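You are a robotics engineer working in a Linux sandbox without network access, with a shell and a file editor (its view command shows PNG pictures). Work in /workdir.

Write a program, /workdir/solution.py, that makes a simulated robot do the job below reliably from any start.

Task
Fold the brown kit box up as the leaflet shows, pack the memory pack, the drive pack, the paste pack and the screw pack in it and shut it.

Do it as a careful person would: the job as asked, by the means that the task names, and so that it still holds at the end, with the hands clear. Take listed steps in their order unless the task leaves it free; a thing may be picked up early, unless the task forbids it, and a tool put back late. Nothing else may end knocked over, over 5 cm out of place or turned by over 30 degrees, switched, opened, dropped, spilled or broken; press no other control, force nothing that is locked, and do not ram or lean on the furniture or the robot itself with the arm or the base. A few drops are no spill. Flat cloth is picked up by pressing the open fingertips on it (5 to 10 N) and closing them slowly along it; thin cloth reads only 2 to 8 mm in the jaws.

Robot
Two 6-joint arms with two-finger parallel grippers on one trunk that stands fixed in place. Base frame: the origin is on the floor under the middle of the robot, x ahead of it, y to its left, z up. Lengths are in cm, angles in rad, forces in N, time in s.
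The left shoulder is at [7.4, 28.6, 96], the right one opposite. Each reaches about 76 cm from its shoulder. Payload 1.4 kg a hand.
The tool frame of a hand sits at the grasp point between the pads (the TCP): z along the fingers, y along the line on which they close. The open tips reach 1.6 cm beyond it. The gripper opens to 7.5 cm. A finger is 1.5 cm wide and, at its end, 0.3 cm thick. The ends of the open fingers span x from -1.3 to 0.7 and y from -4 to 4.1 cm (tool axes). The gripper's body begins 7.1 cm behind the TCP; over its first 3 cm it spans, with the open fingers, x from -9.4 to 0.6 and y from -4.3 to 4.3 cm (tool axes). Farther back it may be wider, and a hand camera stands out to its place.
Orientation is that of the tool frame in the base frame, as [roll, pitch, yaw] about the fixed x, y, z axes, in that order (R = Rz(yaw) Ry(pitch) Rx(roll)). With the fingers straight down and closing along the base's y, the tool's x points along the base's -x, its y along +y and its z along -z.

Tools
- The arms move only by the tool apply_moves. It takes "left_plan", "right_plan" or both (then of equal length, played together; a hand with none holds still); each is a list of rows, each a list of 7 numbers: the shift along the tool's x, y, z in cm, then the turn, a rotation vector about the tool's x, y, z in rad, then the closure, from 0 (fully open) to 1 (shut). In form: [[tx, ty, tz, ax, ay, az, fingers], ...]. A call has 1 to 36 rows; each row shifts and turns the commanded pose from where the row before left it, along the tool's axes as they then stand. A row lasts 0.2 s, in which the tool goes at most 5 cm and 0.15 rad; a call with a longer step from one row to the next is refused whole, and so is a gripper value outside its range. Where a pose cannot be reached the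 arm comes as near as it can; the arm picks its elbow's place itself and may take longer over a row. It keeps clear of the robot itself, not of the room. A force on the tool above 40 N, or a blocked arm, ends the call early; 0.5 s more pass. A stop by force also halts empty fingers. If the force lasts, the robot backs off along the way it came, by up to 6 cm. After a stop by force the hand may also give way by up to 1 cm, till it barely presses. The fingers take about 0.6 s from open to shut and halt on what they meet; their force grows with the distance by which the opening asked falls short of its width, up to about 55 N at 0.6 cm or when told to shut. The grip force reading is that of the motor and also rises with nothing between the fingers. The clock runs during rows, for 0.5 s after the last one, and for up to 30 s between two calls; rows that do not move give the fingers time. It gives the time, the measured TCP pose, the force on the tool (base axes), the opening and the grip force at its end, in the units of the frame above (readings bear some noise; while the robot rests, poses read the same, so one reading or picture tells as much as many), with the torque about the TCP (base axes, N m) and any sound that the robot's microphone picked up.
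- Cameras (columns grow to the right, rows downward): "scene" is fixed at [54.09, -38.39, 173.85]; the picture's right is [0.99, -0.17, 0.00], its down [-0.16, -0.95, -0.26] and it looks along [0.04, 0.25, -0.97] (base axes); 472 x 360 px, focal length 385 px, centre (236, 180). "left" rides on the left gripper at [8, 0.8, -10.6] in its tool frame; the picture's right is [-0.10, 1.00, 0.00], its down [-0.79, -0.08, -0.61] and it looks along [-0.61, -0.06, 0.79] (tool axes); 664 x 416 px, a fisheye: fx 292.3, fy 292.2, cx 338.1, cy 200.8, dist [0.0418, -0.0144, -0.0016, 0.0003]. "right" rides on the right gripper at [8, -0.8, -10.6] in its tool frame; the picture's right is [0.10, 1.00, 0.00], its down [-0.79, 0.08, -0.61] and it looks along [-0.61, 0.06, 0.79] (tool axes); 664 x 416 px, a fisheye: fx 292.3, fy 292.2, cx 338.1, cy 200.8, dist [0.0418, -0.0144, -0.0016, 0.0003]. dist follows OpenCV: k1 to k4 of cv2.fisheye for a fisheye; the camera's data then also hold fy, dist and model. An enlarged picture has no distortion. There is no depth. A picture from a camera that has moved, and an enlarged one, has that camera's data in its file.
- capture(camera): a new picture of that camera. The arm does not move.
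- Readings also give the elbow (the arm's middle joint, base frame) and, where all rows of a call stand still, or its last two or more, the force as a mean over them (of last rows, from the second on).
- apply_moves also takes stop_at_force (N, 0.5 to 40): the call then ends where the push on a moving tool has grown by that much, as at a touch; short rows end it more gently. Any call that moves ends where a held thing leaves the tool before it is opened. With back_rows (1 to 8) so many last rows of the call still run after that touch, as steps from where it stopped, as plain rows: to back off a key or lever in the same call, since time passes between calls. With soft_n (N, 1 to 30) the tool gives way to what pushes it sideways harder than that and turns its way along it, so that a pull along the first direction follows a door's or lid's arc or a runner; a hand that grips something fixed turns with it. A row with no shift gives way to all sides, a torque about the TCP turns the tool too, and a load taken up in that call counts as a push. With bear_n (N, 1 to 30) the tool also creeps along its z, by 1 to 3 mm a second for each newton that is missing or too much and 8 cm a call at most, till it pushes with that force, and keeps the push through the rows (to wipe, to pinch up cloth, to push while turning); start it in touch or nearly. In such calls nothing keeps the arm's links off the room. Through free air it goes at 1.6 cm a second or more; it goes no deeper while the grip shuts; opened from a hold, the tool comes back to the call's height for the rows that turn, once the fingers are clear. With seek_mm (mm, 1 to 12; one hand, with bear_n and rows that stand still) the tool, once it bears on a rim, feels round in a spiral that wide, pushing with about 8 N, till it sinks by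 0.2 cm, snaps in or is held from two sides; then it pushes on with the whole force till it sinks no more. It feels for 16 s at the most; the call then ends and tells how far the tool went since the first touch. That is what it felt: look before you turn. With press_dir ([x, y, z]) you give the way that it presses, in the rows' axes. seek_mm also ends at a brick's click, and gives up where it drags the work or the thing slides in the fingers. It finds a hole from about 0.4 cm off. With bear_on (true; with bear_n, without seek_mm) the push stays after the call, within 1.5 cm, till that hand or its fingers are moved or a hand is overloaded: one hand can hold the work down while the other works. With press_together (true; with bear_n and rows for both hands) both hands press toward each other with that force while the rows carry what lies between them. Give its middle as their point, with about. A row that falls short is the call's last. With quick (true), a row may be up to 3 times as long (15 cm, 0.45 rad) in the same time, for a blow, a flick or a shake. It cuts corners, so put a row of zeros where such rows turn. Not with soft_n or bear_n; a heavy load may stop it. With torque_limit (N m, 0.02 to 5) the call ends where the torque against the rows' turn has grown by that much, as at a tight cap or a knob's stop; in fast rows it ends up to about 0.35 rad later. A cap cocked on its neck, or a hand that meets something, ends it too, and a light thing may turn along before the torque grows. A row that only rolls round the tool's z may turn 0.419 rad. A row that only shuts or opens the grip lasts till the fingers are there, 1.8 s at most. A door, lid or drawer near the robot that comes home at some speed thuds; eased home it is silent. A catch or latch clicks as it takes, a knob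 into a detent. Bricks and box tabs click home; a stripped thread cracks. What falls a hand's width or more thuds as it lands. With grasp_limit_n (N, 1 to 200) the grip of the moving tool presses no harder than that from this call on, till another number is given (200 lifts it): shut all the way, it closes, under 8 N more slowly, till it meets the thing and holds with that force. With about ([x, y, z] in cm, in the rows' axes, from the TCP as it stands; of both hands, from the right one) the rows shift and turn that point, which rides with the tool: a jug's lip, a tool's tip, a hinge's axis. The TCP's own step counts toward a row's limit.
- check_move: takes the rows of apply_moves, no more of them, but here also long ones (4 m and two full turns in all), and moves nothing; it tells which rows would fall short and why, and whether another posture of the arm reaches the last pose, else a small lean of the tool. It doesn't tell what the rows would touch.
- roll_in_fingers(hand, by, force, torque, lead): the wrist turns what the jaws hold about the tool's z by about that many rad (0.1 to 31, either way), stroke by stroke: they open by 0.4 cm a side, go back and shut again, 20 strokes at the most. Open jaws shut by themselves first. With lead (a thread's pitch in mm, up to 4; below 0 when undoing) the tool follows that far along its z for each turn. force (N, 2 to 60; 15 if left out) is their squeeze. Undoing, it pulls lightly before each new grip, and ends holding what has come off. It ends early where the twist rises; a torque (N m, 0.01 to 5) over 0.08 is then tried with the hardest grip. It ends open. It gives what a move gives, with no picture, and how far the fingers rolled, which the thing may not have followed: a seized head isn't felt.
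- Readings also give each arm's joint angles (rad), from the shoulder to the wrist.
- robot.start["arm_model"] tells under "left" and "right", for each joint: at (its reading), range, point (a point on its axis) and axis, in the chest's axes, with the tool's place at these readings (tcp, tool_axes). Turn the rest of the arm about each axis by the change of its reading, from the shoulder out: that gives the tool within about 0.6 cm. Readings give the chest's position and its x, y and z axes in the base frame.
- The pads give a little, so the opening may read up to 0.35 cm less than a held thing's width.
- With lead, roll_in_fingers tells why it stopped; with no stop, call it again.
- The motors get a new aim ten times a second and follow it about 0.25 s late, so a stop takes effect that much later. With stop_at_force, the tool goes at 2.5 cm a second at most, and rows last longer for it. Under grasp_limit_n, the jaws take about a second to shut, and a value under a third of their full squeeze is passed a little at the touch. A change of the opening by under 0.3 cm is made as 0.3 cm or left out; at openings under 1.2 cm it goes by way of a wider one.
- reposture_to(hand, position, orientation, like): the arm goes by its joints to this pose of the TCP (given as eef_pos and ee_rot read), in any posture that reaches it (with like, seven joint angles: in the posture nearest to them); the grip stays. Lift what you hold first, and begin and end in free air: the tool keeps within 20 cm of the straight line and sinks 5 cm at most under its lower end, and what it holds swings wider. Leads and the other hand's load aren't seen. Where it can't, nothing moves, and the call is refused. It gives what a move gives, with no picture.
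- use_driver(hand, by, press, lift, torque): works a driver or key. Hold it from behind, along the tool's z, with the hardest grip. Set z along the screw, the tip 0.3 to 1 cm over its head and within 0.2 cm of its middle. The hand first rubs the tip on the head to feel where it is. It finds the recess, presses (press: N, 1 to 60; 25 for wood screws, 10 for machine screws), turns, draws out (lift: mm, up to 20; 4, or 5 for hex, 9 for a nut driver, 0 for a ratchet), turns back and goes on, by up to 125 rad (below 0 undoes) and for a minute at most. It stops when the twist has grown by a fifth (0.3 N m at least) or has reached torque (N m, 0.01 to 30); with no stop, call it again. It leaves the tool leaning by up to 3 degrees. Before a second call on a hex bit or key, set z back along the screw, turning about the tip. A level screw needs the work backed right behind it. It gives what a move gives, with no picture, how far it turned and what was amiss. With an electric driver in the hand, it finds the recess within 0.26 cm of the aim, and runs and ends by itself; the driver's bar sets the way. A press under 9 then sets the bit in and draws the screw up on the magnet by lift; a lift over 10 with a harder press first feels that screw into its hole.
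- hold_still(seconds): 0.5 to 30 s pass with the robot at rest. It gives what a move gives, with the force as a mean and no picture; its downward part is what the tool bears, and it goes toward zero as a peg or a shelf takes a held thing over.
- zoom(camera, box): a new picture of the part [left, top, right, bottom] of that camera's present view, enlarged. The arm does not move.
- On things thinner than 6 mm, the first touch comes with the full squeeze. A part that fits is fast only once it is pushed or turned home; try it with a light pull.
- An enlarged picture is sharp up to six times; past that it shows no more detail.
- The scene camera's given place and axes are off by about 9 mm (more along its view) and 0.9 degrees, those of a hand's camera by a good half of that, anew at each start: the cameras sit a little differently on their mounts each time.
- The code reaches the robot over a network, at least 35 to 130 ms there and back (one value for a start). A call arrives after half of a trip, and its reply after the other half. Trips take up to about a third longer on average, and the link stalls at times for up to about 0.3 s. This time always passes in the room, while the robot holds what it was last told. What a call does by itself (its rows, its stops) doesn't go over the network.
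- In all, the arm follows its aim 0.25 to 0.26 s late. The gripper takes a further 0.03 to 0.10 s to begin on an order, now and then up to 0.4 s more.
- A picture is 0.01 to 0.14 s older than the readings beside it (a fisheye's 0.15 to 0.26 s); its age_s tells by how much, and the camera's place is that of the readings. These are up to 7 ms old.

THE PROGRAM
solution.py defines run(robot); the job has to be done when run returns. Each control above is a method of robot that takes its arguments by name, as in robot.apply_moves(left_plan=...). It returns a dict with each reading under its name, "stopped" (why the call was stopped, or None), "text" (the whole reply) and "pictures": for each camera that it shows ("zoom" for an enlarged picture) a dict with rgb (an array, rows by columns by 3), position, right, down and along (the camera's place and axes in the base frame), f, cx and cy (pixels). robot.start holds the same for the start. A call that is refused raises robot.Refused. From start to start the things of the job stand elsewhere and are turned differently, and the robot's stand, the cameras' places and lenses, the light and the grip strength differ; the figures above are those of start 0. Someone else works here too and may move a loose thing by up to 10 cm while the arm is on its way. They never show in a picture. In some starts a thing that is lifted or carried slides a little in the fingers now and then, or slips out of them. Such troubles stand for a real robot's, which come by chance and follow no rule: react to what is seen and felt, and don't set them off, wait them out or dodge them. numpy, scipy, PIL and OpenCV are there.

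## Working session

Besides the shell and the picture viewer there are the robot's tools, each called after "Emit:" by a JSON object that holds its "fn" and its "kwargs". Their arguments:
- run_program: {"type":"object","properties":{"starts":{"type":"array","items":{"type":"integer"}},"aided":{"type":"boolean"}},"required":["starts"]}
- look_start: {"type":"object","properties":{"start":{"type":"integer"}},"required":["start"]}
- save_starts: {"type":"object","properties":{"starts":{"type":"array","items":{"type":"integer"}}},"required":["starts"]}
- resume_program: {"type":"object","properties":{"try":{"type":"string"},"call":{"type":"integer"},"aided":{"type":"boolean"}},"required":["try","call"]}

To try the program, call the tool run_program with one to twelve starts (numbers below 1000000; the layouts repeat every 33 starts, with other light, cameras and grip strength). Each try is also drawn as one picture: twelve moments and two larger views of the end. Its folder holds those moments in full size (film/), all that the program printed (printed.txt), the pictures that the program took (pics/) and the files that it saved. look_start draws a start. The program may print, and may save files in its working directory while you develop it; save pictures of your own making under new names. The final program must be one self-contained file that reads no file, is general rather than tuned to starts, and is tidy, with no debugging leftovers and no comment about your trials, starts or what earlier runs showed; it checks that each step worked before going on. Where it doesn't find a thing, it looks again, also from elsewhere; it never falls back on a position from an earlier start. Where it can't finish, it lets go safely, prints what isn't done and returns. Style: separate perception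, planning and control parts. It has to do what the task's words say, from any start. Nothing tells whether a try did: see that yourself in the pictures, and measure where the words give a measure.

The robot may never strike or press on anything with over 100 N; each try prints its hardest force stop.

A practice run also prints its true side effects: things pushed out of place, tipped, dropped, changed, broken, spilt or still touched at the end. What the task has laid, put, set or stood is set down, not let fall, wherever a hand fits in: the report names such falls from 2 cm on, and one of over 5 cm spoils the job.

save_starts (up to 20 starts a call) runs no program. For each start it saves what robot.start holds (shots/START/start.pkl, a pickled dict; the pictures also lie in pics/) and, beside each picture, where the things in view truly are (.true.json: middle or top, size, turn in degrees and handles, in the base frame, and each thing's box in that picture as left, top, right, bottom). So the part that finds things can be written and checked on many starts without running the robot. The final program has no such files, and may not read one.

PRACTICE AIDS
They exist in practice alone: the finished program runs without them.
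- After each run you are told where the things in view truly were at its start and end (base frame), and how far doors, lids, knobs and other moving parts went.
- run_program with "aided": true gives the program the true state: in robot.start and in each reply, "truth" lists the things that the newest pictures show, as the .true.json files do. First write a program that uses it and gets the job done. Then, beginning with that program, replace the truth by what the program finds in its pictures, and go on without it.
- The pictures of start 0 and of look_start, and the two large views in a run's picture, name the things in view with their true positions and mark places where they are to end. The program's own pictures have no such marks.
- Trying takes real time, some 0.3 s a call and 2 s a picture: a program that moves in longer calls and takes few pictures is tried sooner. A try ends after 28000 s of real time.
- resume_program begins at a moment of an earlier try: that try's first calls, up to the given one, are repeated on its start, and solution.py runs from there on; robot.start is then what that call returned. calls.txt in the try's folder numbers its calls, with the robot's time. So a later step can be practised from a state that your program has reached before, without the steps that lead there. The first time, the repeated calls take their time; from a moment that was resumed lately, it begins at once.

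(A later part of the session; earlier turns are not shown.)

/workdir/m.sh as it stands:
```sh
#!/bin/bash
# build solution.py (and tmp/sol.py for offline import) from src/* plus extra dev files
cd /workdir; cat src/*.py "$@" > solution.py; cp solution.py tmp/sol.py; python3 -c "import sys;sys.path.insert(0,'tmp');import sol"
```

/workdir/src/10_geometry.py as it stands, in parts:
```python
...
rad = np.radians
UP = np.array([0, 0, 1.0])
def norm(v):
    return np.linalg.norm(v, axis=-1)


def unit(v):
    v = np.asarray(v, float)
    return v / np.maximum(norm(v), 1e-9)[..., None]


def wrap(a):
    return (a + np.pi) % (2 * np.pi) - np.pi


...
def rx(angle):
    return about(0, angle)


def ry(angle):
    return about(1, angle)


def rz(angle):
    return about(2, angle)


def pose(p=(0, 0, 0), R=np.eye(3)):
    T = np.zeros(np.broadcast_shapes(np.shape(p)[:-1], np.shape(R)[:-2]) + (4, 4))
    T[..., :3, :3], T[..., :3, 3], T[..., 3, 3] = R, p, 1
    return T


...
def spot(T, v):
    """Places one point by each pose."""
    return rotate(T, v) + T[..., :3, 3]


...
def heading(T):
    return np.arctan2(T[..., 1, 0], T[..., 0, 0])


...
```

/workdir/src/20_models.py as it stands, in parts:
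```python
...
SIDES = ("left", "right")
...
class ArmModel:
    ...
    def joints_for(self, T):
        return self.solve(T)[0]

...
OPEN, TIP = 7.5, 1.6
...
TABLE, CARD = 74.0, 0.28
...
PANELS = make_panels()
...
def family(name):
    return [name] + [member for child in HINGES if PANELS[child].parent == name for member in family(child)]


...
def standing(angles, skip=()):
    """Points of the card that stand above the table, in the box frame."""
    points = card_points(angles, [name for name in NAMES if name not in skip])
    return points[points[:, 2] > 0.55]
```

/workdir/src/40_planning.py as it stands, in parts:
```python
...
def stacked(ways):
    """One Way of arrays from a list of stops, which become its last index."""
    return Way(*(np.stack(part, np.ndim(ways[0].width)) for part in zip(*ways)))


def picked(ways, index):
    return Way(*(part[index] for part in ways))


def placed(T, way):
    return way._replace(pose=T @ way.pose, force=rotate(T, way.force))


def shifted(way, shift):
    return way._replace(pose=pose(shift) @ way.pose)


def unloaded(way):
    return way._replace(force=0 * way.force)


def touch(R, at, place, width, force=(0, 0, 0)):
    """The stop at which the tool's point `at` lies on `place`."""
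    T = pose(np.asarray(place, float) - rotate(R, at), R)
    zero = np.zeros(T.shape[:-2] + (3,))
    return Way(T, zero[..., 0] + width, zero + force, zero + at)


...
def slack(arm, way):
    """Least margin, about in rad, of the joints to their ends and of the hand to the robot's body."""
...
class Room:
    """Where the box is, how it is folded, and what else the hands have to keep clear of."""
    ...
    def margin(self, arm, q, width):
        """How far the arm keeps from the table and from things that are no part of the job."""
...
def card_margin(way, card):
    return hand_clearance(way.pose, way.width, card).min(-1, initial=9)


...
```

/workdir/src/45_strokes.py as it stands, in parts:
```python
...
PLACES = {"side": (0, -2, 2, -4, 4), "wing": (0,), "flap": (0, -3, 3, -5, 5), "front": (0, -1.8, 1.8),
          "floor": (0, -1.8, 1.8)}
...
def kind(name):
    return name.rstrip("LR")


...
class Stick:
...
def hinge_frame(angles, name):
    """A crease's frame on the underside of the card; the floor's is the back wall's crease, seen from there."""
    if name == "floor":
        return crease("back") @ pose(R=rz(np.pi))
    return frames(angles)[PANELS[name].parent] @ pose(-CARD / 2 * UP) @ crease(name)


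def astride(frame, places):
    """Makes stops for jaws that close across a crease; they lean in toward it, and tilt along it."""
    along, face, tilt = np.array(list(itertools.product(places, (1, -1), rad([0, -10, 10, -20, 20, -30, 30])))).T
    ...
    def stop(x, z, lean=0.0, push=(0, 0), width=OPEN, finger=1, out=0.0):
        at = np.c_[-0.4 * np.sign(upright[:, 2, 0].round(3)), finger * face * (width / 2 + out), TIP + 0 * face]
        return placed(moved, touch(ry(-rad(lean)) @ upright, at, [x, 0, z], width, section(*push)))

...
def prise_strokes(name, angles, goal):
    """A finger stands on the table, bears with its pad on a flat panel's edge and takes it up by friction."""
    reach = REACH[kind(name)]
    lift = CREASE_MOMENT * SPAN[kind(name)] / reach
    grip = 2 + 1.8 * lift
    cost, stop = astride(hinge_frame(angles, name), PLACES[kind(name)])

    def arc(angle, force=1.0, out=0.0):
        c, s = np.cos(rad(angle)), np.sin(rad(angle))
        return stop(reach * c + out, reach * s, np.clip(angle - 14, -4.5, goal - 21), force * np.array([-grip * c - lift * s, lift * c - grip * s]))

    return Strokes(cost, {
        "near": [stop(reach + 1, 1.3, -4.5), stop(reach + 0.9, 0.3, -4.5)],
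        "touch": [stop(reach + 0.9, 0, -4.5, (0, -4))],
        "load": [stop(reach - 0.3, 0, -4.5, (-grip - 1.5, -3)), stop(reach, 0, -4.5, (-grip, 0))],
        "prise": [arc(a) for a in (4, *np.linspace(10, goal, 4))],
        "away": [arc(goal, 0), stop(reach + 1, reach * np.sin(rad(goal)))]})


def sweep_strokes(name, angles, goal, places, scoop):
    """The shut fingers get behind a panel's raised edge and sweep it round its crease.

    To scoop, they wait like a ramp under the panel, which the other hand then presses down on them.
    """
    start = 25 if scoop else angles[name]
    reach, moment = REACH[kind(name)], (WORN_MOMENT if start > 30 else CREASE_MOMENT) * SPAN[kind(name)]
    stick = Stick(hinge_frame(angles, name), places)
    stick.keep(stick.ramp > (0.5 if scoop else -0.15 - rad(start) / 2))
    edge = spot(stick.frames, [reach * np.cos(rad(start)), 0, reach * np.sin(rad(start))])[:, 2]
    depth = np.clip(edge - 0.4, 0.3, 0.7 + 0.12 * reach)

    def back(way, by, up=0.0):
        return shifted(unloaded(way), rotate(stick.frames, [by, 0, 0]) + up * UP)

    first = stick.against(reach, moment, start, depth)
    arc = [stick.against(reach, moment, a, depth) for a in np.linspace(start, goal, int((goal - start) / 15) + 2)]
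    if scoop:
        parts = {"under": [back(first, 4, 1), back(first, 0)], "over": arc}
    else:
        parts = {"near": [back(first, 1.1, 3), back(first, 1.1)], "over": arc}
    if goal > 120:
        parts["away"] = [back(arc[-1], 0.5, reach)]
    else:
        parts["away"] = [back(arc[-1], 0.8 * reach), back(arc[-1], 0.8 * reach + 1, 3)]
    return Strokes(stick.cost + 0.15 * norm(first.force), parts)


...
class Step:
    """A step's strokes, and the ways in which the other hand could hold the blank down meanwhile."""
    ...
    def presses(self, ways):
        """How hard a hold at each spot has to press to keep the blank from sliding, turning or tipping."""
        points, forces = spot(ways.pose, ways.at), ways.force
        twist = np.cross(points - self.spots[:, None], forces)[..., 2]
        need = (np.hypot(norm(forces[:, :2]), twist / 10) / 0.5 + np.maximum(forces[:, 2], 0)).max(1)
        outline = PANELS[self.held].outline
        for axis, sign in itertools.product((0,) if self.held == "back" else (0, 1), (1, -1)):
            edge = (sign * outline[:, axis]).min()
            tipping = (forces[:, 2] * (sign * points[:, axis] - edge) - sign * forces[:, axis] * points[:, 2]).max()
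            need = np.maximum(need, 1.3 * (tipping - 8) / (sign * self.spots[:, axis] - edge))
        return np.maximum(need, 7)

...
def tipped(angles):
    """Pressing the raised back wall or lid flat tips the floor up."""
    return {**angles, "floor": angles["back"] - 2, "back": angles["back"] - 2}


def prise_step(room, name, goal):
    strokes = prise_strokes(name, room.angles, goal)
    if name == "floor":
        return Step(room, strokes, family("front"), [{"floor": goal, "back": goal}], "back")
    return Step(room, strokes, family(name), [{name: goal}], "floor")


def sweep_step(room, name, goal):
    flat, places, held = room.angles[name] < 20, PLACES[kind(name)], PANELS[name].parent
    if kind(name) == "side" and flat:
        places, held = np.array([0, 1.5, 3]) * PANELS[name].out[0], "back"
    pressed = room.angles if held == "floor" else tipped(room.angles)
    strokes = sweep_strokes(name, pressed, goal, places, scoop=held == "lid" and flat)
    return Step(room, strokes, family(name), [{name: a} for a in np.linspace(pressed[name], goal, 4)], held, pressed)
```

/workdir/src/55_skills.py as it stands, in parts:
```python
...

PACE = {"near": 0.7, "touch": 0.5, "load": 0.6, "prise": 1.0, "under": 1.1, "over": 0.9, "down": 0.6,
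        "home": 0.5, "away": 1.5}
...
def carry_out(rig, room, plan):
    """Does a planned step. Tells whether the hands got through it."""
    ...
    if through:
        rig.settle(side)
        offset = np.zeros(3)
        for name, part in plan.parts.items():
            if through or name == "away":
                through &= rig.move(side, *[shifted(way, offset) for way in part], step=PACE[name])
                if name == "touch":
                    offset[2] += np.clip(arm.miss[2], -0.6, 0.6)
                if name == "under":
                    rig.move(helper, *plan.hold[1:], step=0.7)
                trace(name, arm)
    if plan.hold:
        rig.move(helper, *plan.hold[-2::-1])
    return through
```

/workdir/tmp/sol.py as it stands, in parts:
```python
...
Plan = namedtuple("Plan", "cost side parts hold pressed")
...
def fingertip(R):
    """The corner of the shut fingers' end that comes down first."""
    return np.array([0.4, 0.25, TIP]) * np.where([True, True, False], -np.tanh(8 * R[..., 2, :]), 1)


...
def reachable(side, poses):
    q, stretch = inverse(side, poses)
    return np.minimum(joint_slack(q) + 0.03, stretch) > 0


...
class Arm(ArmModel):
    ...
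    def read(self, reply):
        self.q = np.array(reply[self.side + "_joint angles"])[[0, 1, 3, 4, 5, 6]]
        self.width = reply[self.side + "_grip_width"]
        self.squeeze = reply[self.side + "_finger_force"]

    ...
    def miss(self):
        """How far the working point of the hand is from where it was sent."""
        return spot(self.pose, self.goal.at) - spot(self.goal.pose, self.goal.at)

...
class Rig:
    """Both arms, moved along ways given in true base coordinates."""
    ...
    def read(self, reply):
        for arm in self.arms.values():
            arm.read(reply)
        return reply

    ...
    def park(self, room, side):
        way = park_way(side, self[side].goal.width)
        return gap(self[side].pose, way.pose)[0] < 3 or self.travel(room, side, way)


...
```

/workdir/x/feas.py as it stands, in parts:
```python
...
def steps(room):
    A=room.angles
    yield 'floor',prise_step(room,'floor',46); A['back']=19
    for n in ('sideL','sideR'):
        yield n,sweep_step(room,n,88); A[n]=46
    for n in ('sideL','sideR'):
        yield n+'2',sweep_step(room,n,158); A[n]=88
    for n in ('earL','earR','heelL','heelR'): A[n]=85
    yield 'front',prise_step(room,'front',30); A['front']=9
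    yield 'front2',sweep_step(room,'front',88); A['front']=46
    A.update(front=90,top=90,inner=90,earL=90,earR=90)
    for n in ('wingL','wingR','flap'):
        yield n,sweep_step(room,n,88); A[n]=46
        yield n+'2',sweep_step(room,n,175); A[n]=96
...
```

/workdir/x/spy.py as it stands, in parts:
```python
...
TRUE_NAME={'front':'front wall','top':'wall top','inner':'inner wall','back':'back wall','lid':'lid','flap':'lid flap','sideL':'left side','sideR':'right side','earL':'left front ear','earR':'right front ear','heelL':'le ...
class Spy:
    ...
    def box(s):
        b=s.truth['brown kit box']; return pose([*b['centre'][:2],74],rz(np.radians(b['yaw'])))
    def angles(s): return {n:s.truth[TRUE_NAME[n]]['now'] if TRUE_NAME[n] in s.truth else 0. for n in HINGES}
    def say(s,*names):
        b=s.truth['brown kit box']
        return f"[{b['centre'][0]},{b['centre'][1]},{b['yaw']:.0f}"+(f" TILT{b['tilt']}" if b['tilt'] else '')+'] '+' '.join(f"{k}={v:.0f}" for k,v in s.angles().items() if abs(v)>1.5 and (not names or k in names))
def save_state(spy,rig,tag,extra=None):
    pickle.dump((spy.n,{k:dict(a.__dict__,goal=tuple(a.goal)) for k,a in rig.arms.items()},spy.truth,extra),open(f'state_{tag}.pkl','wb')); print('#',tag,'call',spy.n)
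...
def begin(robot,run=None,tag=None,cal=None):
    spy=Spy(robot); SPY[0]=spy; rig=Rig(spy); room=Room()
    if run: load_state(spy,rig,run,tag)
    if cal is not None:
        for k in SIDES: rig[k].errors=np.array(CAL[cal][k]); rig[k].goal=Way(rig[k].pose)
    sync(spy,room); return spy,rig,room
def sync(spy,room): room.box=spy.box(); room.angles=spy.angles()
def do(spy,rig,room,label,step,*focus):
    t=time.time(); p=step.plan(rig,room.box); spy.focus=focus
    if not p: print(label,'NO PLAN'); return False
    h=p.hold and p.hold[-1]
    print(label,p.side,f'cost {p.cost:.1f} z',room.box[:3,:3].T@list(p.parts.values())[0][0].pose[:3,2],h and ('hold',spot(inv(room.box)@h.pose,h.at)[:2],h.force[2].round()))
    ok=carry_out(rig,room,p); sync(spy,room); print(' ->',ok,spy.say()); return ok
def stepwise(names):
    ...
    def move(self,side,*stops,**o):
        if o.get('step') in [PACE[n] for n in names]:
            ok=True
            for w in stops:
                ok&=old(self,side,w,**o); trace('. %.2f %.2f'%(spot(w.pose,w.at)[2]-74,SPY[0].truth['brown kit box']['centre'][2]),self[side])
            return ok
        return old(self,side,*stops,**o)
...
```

```bash
cd /workdir; python3 - <<'E'
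p='src/45_strokes.py'; s=open(p).read()
s=s.replace("np.clip(angle - 14, -4.5, goal - 21)","np.clip(angle - 16, -4.5, goal - 22)")
s=s.replace("""    if kind(name) == "side" and flat:
""","""    if name == "floor":
        swing = [{"floor": a, "back": a} for a in (goal / 2, goal)]
        pressed = tipped(room.angles)
        return Step(room, sweep_strokes(name, pressed, goal, PLACES[name], False), family("front"), swing, "back", pressed)
    flat, places, held = room.angles[name] < 20, PLACES[kind(name)], PANELS[name].parent
    if kind(name) == "side" and flat:
""").replace("""def sweep_step(room, name, goal):
    flat, places, held = room.angles[name] < 20, PLACES[kind(name)], PANELS[name].parent
""","def sweep_step(room, name, goal):\n")
s=s.replace("if start > 30 else","if start > 30 or name == \"floor\" else")
open(p,'w').write(s)
p='x/feas.py'; s=open(p).read()
s=s.replace("""    yield 'floor',prise_step(room,'floor',46); A['back']=19
""","""    yield 'floor',prise_step(room,'floor',28); A['back']=7
    yield 'floor2',sweep_step(room,'floor',48); A['back']=19
""").replace("prise_step(room,'front',30)","prise_step(room,'front',28)")
open(p,'w').write(s)
p='x/spy.py'; s=open(p).read()
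s=s.replace("def sync(spy,room): room.box","def sync(spy,room,look=True):\n    if look: spy.capture(camera='scene')\n    room.box")
s=s.replace("    sync(spy,room); return spy,rig,room","    sync(spy,room,False); return spy,rig,room")
open(p,'w').write(s)
E
cat > x/t1.py <<'E'
def run(robot):
    spy,rig,room=begin(robot,'032_start9','parked')
    do(spy,rig,room,'floor',prise_step(room,'floor',28),'back','front')
    save_state(spy,rig,'back')
    if room.angles['back']<3: return
    do(spy,rig,room,'floor2',sweep_step(room,'floor',48),'back','front')
    save_state(spy,rig,'back2')
    do(spy,rig,room,'sideL',sweep_step(room,'sideL',88),'sideL','back')
    do(spy,rig,room,'sideR',sweep_step(room,'sideR',88),'sideR','back')
    save_state(spy,rig,'sides')
E
./m.sh x/spy.py x/t1.py; cd x; export OPENBLAS_NUM_THREADS=1; timeout 20 python3 -u feas.py | head -3; cat ../shots/9/pics/000_scene.true.json | head -c 900
```

```text
              (39, 11, -34)   (40, 5, -35)   (36, 5, -60)  (40, 10, -60)   (30, 5, -90)  (36, 15, -90)   (42, 8, -10)   (38, 2, -10)  (45, 12, -45)
floor    42          r  1.1         r  1.1         r  1.4         r  1.2              -              -         r  1.1         r  1.1         r  1.1 0.8s
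floor2 1005          r  0.9         r  0.9              -              -              -              -         r  0.9         r  0.9         r  1.0 0.9s
{"time_s": 0.0, "things": [{"name": "brown kit box", "centre": [45.8, 12.2, 74.1], "size": [18.3, 12.3, 0.3], "yaw": -29.0, "tilt": 0, "foot_top_z": [74.0, 74.3], "box": [110, 94, 194, 158]}, {"name": "memory pack", "centre": [63.8, -6.5, 75.2], "size": [8.5, 4.2, 1.7], "yaw": -46.0, "tilt": 0, "foot_top_z": [74.4, 76.1], "box": [210, 165, 247, 199]}, {"name": "brown kit box inside", "top": [45.9, 12.3, 74.3], "size": [15.6, 8.6], "yaw": -29.0}, {"name": "drive pack", "centre": [68.8, -1.6, 75.2], "size": [9.8, 4.0, 1.7], "yaw": -46.0, "tilt": 0, "foot_top_z": [74.4, 76.1], "box": [226, 144, 266, 180]}, {"name": "paste pack", "centre": [58.7, -11.3, 75.3], "size": [8.0, 2.8, 1.8], "yaw": -46.0, "tilt": 0, "foot_top_z": [74.4, 76.2], "box": [194, 188, 226, 218]}, {"name": "screw pack", "centre": [53.8, -15.9, 75.3], "size": [5.0, 3.4, 1.8], "yaw": -46.0, "tilt": 0, "foot_top_z": [74.4, 76Traceback (most recent call last):
  File "/workdir/x/feas.py", line 25, in <module>
    print(f'{n:6}{len(s.cost):5} ',*[f'{p.side[0]} {p.cost:4.1f}'.rjust(14) if p else '-'.rjust(14) for p in out],f'{time.time()-t:.1f}s')
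    ~~~~~^^^^^^^^^^^^^^^^^^^^^^^^^^^^^^^^^^^^^^^^^^^^^^^^^^^^^^^^^^^^^^^^^^^^^^^^^^^^^^^^^^^^^^^^^^^^^^^^^^^^^^^^^^^^^^^^^^^^^^^^^^^^^^^^^
BrokenPipeError: [Errno 32] Broken pipe
```

```bash
cd /workdir; python3 - <<'E'
p='x/spy.py'; s=open(p).read()
s=s.replace("""    if look: spy.capture(camera='scene')
""","""    if look:
        r=spy.capture(camera='scene'); seen={t['name'].replace('brown kit box ','') for t in r['truth']}
        if 'brown kit box' not in seen or any(TRUE_NAME[n] not in seen for n in getattr(spy,'focus',())[:2]):
            room.angles=spy.angles()
            for k in SIDES: spy.rig.park(room,k)
            spy.capture(camera='scene')
""").replace("rig=Rig(spy); room=Room()\n    if run","rig=Rig(spy); room=Room(); spy.rig=rig\n    if run")
open(p,'w').write(s)
E
./m.sh x/spy.py x/t1.py
```

```text
(no output)
```

Emit:
{"fn": "resume_program", "kwargs": {"try": "032_start9", "call": 14, "aided": true}}

```text
start 9: the program ran to its end; ended at 47 s after 12 calls; force stops 0; side effects: none; picture: runs/037_start9/film.png
truly, at the start (base frame, cm): brown kit box middle [45.8, 12.2, 74.1], turned -29.0 degrees; memory pack middle [63.8, -6.5, 75.2], turned -46.0 degrees; brown kit box inside top [45.9, 12.3, 74.3], turned -29.0 degrees; drive pack middle [68.8, -1.6, 75.2], turned -46.0 degrees; paste pack middle [58.7, -11.3, 75.3], turned -46.0 degrees; screw pack middle [53.8, -15.9, 75.3], turned -46.0 degrees; brown kit box left front ear middle [31.5, 10.2, 74.1], turned to -0.0 degrees (shut 90.0, open 0.0); brown kit box left side middle [35.8, 17.8, 74.1], turned to 0.0 degrees (shut 90.0, open 0.0); brown kit box front wall middle [41.7, 4.7, 74.1], turned to -0.0 degrees (shut 90.0, open 0.0); brown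 kit box wall top middle [40.3, 2.3, 74.1], turned to -0.0 degrees (shut 90.0, open 0.0); brown kit box inner wall middle [39.0, -0.1, 74.1], turned to -0.0 degrees (shut 90.0, open 0.0); brown kit box left back ear middle [39.9, 25.2, 74.1], turned to 0.0 degrees (shut 90.0, open 0.0); brown kit box back wall middle [50.0, 19.7, 74.1], turned to -0.0 degrees (shut 90.0, open 0.0); brown kit box right front ear middle [51.7, -1.1, 74.1], turned to -0.0 degrees (shut 90.0, open 0.0); brown kit box left lid wing middle [45.0, 32.0, 74.1], turned to 0.0 degrees (shut 90.0, open 0.0); brown kit box right side middle [55.9, 6.5, 74.1], turned to 0.0 degrees (shut 90.0, open 0.0)
truly, at the end (base frame, cm): brown kit box middle [39.3, 11.5, 74.2], turned -34.0 degrees; memory pack middle [63.8, -6.5, 75.2], turned -46.0 degrees; brown kit box inside top [39.4, 11.6, 74.3], turned -34.0 degrees; drive pack middle [68.8, -1.6, 75.2], turned -46.0 degrees; paste pack middle [58.7, -11.3, 75.3], turned -46.0 degrees; screw pack middle [53.8, -15.9, 75.3], turned -46.0 degrees; brown kit box back wall middle [44.1, 18.6, 74.1], turned to -0.0 degrees (shut 90.0, open 0.0); brown kit box lid middle [48.7, 25.2, 74.2], turned to 0.1 degrees (shut 90.0, open 0.0); brown kit box left back ear middle [34.6, 25.0, 74.2], turned to 0.8 degrees (shut 90.0, open 0.0); brown kit box inner wall middle [31.4, -0.1, 74.3], turned to 0.2 degrees (shut 90.0, open 0.0); brown kit box right back ear middle [53.6, 12.0, 74.2], turned to 0.8 degrees (shut 90.0, open 0.0); brown kit box wall top middle [32.9, 2.1, 74.2], turned to 0.3 degrees (shut 90.0, open 0.0); brown kit box front wall middle [34.4, 4.4, 74.2], turned to 0.7 degrees (shut 90.0, open 0.0); brown kit box left lid wing middle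 [40.2, 31.3, 74.2], turned to 0.0 degrees (shut 90.0, open 0.0); brown kit box left side middle [29.7, 18.0, 74.2], turned to 0.0 degrees (shut 90.0, open 0.0); brown kit box right lid wing middle [57.5, 19.5, 74.2], turned to 0.0 degrees (shut 90.0, open 0.0)
truly, parts that move: brown kit box left front ear turns from 90 (shut) to 0 (open) degrees: -0 at the start, -0 to -0 on the way, 0 at the end; brown kit box left side turns from 90 (shut) to 0 (open) degrees: 0 at the start, 0 to 0 on the way, 0 at the end; brown kit box front wall turns from 90 (shut) to 0 (open) degrees: -0 at the start, -0 to 0.7 on the way, 0.7 at the end; brown kit box wall top turns from 90 (shut) to 0 (open) degrees: -0 at the start, -0 to 0.3 on the way, 0.3 at the end; brown kit box inner wall turns from 90 (shut) to 0 (open) degrees: -0 at the start, -0 to 0.2 on the way, 0.2 at the end; brown kit box left back ear turns from 90 (shut) to 0 (open) degrees: 0 at the start, 0 to 0.8 on the way, 0.8 at the end; brown kit box back wall turns from 90 (shut) to 0 (open) degrees: -0 at the start, -0 to -0 on the way, -0 at the end; brown kit box right front ear turns from 90 (shut) to 0 (open) degrees: -0 at the start, -0 to -0 on the way, 0 at the end
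floor right cost 1.1 z [ 0.    0.08 -1.  ] ('hold', array([0. , 8.6]), np.float64(-11.0))
   hold    miss [ 0.01 -0.19 -0.23] felt [ -0.1   0.2 -10.2] w0.0 [39.0,11.0,-34] 
   near    miss [ 0.   -0.3  -0.19] felt [-0.2  0.2  0.8] w7.5 [39.0,11.0,-34] 
   touch   miss [-0.11 -0.22 -0.1 ] felt [ 0.2  0.1 -3.6] w7.5 [39.0,11.0,-34] 
   load    miss [0.02 0.82 0.12] felt [-0.1  3.1  0.4] w7.5 [39.3,11.5,-34] 
   prise   miss [-0.1   3.25 -0.35] felt [ 0.  -0.2  0.7] w7.5 [39.3,11.5,-34] 
   away    miss [0.01 0.11 0.16] felt [ 0.1  0.1 -0.9] w7.5 [39.3,11.5,-34] 
 -> True [39.3,11.5,-34] 
# back call 26
```

```bash
cd /workdir; python3 - <<'E'
p='src/45_strokes.py'; s=open(p).read()
s=s.replace("np.clip(angle - 16, -4.5, goal - 22)","max(-4.5, angle - 9)")
s=s.replace('''[stop(reach - 0.3, 0, -4.5, (-grip - 1.5, -3)), stop(reach, 0, -4.5, (-grip, 0))]''','''[stop(reach, 0, -4.5, (-grip - 0.8, -2.5)), stop(reach, 0, -4.5, (-grip, -1))]''')
s=s.replace("twist / 10) / 0.5 +","twist / 10) / 0.45 +")
open(p,'w').write(s)
p='src/55_skills.py'; s=open(p).read()
s=s.replace('''                if name == "under":''','''                if name == "load":
                    offset[:2] += np.clip(arm.miss[:2], -1, 1)
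                if name == "under":''')
open(p,'w').write(s)
E
sed -i "s/'parked')$/'parked'); stepwise(['prise'])/" x/t1.py; ./m.sh x/spy.py x/t1.py; cd x; export OPENBLAS_NUM_THREADS=1; timeout 20 python3 -u feas.py 2>&1 | head -3
```

```text
              (39, 11, -34)   (40, 5, -35)   (36, 5, -60)  (40, 10, -60)   (30, 5, -90)  (36, 15, -90)   (42, 8, -10)   (38, 2, -10)  (45, 12, -45)
floor    42               -         r  1.2         r  1.4         r  1.5              -              -         r  1.8         r  1.1              - 0.6s
floor2 1005          r  0.9         r  0.9              -              -              -              -         r  0.9         r  0.9         r  1.0 1.0s
```

```bash
cd /workdir; cat > src/47_moving.py <<'E'


# ======================================================================== planning: moving the box

def drag_plan(rig, room, target, press=10.0):
    """Both open fingertips press on the floor and slide the blank; it only turns while it slides, so they stir."""
    angle = wrap(heading(target) - heading(room.box))
    grips = np.array(list(itertools.product((-4, 0, 4), (-2, 0, 2), rad(np.arange(0, 360, 30)), rad([0, -20, 20, -40]))))
    R = rz(grips[:, 2]) @ ry(grips[:, 3]) @ rx(np.pi)
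    holds = touch(R, fingertip(R) * [1, 0, 1], np.c_[grips[:, :2], np.full(len(R), CARD)], OPEN)
    stirs = int(np.ceil(max(0, abs(angle) * 22 - norm(target[:3, 3] - room.box[:3, 3])) / 8))
    shares = np.linspace(0, 1, 8 * stirs + 5)
    phase = 2 * np.pi * stirs * shares
    places = room.box[:3, 3] + np.outer(shares, target[:3, 3] - room.box[:3, 3])
    places += 1.3 * np.c_[np.cos(phase) - 1, np.sin(phase), 0 * phase]
    boxes = pose(places, rz(heading(room.box) + 1.15 * angle * shares))
    stops = [placed(box, holds) for box in boxes]
    pulls = unit(np.gradient([spot(stop.pose, stop.at) for stop in stops], axis=0))
    ways = stacked([stop._replace(force=press * (0.42 * pull - UP)) for stop, pull in zip(stops, pulls)])
    card, options = standing(room.angles), []
    for arm in rig.arms.values():
        found = np.flatnonzero(reachable(arm.side, ways.pose).all(1))
        least = slack(arm, picked(ways, found)).min(1)
        options += [(abs(grips[i, 3]) + 0.03 * norm(grips[i, :2]) + 4 * max(0, 0.35 - s), arm.side, i)
                    for i, s in zip(found, least) if s > 0.07]
    for cost, side, i in sorted(options):
        own, arm = picked(ways, i), rig[side]
        if card_margin(picked(holds, i), card) > 0.8 and room.margin(arm, arm.joints_for(own.pose), own.width).min() > 0.6:
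            path = [picked(own, k) for k in range(len(shares))]
            first, last = unloaded(path[0]), unloaded(path[-1])
            return Plan(cost, side, {"near": [shifted(first, 1.5 * UP)], "press": [first, first._replace(force=-press * UP)],
                                     "drag": path, "away": [last._replace(force=-press * UP), last, shifted(last, 1.5 * UP)]},
                        None, room.angles)
    return None
E
sed -i 's/"under": 1.1,/"under": 1.1, "press": 0.8, "drag": 1.2,/' src/55_skills.py
cat >> x/spy.py <<'E'
def drag(spy,rig,room,x,y,a):
    p=drag_plan(rig,room,pose([x,y,74],rz(rad(a)))); spy.focus=('flap',)
    if not p: print('NO DRAG'); return
    global trace
    t=trace; trace=lambda *a:0; carry_out(rig,room,p); trace=t; spy.focus=(); sync(spy,room); print('drag',p.side,f'{p.cost:.1f}',len(p.parts['drag']),(x,y,a),'->',spy.say())
E
cat > x/t1.py <<'E'
def run(robot):
    spy,rig,room=begin(robot,'032_start9','parked'); stepwise(['prise']); PACE['prise']=1.01
    drag(spy,rig,room,38,10,-70); drag(spy,rig,room,38,10,-20);  drag(spy,rig,room,39,7,-38)
    save_state(spy,rig,'placed')
    do(spy,rig,room,'floor',prise_step(room,'floor',28),'back','front','top','inner')
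    save_state(spy,rig,'back')
    if room.angles['back']<3: return
    do(spy,rig,room,'floor2',sweep_step(room,'floor',48),'back','front')
    save_state(spy,rig,'back2')
E
python3 - <<'E'
p='/workdir/x/spy.py'; s=open(p).read()
s=s.replace("if o.get('step') in [PACE[n] for n in names]:","if o.get('step') in [PACE[n] for n in names] and not o.get('by_joints'):")
open(p,'w').write(s)
E
./m.sh x/spy.py x/t1.py
```

```text
(no output)
```

Emit:
{"fn": "resume_program", "kwargs": {"try": "032_start9", "call": 14, "aided": true}}

```text
start 9: the program ran to its end; ended at 82 s after 42 calls; force stops 0; side effects: none; picture: runs/038_start9/film.png
truly, at the start (base frame, cm): brown kit box middle [45.8, 12.2, 74.1], turned -29.0 degrees; memory pack middle [63.8, -6.5, 75.2], turned -46.0 degrees; brown kit box inside top [45.9, 12.3, 74.3], turned -29.0 degrees; drive pack middle [68.8, -1.6, 75.2], turned -46.0 degrees; paste pack middle [58.7, -11.3, 75.3], turned -46.0 degrees; screw pack middle [53.8, -15.9, 75.3], turned -46.0 degrees; brown kit box left front ear middle [31.5, 10.2, 74.1], turned to -0.0 degrees (shut 90.0, open 0.0); brown kit box left side middle [35.8, 17.8, 74.1], turned to 0.0 degrees (shut 90.0, open 0.0); brown kit box front wall middle [41.7, 4.7, 74.1], turned to -0.0 degrees (shut 90.0, open 0.0); brown kit box wall top middle [40.3, 2.3, 74.1], turned to -0.0 degrees (shut 90.0, open 0.0); brown kit box inner wall middle [39.0, -0.1, 74.1], turned to -0.0 degrees (shut 90.0, open 0.0); brown kit box left back ear middle [39.9, 25.2, 74.1], turned to 0.0 degrees (shut 90.0, open 0.0); brown kit box back wall middle [50.0, 19.7, 74.1], turned to -0.0 degrees (shut 90.0, open 0.0); brown kit box right front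 ear middle [51.7, -1.1, 74.1], turned to -0.0 degrees (shut 90.0, open 0.0); brown kit box left lid wing middle [45.0, 32.0, 74.1], turned to 0.0 degrees (shut 90.0, open 0.0); brown kit box right side middle [55.9, 6.5, 74.1], turned to 0.0 degrees (shut 90.0, open 0.0)
truly, at the end (base frame, cm): brown kit box middle [39.0, 7.8, 74.2], turned -34.0 degrees; memory pack middle [63.8, -6.5, 75.2], turned -46.0 degrees; brown kit box inside top [39.1, 7.9, 74.3], turned -34.0 degrees; drive pack middle [68.8, -1.6, 75.2], turned -46.0 degrees; paste pack middle [58.7, -11.3, 75.3], turned -46.0 degrees; screw pack middle [53.8, -15.9, 75.3], turned -46.0 degrees; brown kit box back wall middle [43.8, 14.9, 74.2], turned to -0.0 degrees (shut 90.0, open 0.0); brown kit box lid middle [48.2, 21.6, 74.2], turned to 0.1 degrees (shut 90.0, open 0.0); brown kit box wall top middle [32.8, -1.7, 74.2], turned to 0.3 degrees (shut 90.0, open 0.0); brown kit box front wall middle [34.3, 0.6, 74.2], turned to 0.2 degrees (shut 90.0, open 0.0); brown kit box inner wall middle [31.3, -3.9, 74.2], turned to 0.5 degrees (shut 90.0, open 0.0); brown kit box left back ear middle [34.1, 21.3, 74.2], turned to 1.1 degrees (shut 90.0, open 0.0); brown kit box right back ear middle [53.4, 8.5, 74.2], turned to 1.1 degrees (shut 90.0, open 0.0); brown kit box left lid wing middle [39.7, 27.6, 74.2], turned to 0.2 degrees (shut 90.0, open 0.0); brown kit box right lid wing middle [57.1, 16.1, 74.2], turned to 0.0 degrees (shut 90.0, open 0.0); brown kit box left side middle [29.4, 14.2, 74.2], turned to 0.0 degrees (shut 90.0, open 0.0)
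truly, parts that move: brown kit box left front ear turns from 90 (shut) to 0 (open) degrees: -0 at the start, -0 to -0 on the way, 0 at the end; brown kit box left side turns from 90 (shut) to 0 (open) degrees: 0 at the start, 0 to 0 on the way, 0 at the end; brown kit box front wall turns from 90 (shut) to 0 (open) degrees: -0 at the start, -0 to 14.6 on the way, 0.2 at the end; brown kit box wall top turns from 90 (shut) to 0 (open) degrees: -0 at the start, -0 to 9.2 on the way, 0.3 at the end; brown kit box inner wall turns from 90 (shut) to 0 (open) degrees: -0 at the start, -0 to 8 on the way, 0.5 at the end; brown kit box left back ear turns from 90 (shut) to 0 (open) degrees: 0 at the start, 0 to 11.3 on the way, 1.1 at the end; brown kit box back wall turns from 90 (shut) to 0 (open) degrees: -0 at the start, -0 to 12.1 on the way, -0 at the end; brown kit box right front ear turns from 90 (shut) to 0 (open) degrees: -0 at the start, -0 to 0.2 on the way, 0.2 at the end
drag left 0.0 21 (38, 10, -70) -> [37.9,10.2,-40] 
drag left 0.0 13 (38, 10, -20) -> [38.1,10.3,-32] 
drag left 0.0 5 (39, 7, -38) -> [39.0,7.7,-34] 
# placed call 36
floor right cost 1.3 z [ 0.17  0.08 -0.98] ('hold', array([-0. ,  8.6]), np.float64(-11.0))
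   hold    miss [-0.07  0.1  -0.3 ] felt [-0.2 -0.3 -9.4] w0.0 [39.0,7.7,-34] 
   near    miss [ 0.06 -0.17 -0.11] felt [-0.1 -0.1  0.7] w7.5 [39.0,7.7,-34] 
   touch   miss [ 0.07 -0.18 -0.35] felt [-0.1 -0.1 -1.7] w7.5 [39.0,7.7,-34] 
   load    miss [ 0.24  0.29 -0.11] felt [-0.4  3.2  0.4] w7.5 [39.0,7.8,-34] 
   . 1.22 74.40 miss [0.05 0.11 0.04] felt [-0.1  3.9  1. ] w7.5 [39.1,7.8,-34 TILT3] front=3 back=2
   . 3.56 74.70 miss [ 0.03  0.12 -0.16] felt [-0.1  3.8  1.4] w7.5 [39.1,7.8,-34 TILT5] front=7 top=4 inner=3 back=5
   . 5.85 75.10 miss [ 0.04  0.16 -0.22] felt [-0.1  3.8  1. ] w7.5 [39.1,7.8,-34 TILT9] front=11 top=7 inner=6 back=9
   . 8.07 75.40 miss [ 0.02  0.32 -0.27] felt [-0.   3.7  0.5] w7.5 [39.1,7.9,-34 TILT12] front=14 top=9 inner=8 back=12
  !! 76.8 ['right hand out of reach, approached as far as the arm can: row 1 (row 1: the arm would meet the other arm; short by 0.7 cm and 0
   . 10.20 74.10 miss [0. 0. 0.] felt [-0.   1.2  1. ] w7.5 [39.0,7.8,-34] 
   prise   miss [0. 0. 0.] felt [-0.   1.2  1. ] w7.5 [39.0,7.8,-34] 
  !! 78.6 ['right hand out of reach, approached as far as the arm can: row 2 (row 2: the arm would meet the other arm; short by 1.0 cm and 0
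   away    miss [0. 0. 0.] felt [-0.  -0.7 -1.8] w7.5 [39.0,7.8,-34] 
  !! 81.0 ['left hand out of reach, approached as far as the arm can: row 5 (row 5: the arm would meet the other arm; short by 2.0 cm and 0.
 -> False [39.0,7.8,-34] 
# back call 56
```

```bash
cd /workdir; ls; ls src x dev; wc -l src/* x/*; cat m.sh
```

```text
b.sh
dev
m.sh
maps.py
maps2.py
mk.sh
pics
runs
sheet.py
shots
solution.py
src
start0
tmp
x
dev:
act_dev.py
arms_dev.py
box0.py
cal.py
ctl0.py
ctl1.py
dbg_dev.py
e1.py
e2.py
e3.py
e4.py
e5.py
e6.py
e7.py
e8.py
errfit.py
errfit_lib.py
fake.py
fit0.py
fold_dev.py
fr.py
fr2.py
hand_dev.py
hull.py
hull2.py
kin.py
mkcal.py
old_skills.py
old_strokes.py
ops_dev.py
plan_dev.py
sq_dev.py
sweep_dev.py
util.py

src:
10_geometry.py
20_models.py
40_planning.py
45_strokes.py
47_moving.py
50_control.py
55_skills.py

x:
feas.py
grid.py
spy.py
t1.py
why.py
  114 src/10_geometry.py
  239 src/20_models.py
  182 src/40_planning.py
  292 src/45_strokes.py
   34 src/47_moving.py
  167 src/50_control.py
   54 src/55_skills.py
   25 x/feas.py
    8 x/grid.py
   76 x/spy.py
    9 x/t1.py
   15 x/why.py
 1215 total
#!/bin/bash
# build solution.py (and tmp/sol.py for offline import) from src/* plus extra dev files
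cd /workdir; cat src/*.py "$@" > solution.py; cp solution.py tmp/sol.py; python3 -c "import sys;sys.path.insert(0,'tmp');import sol"
```

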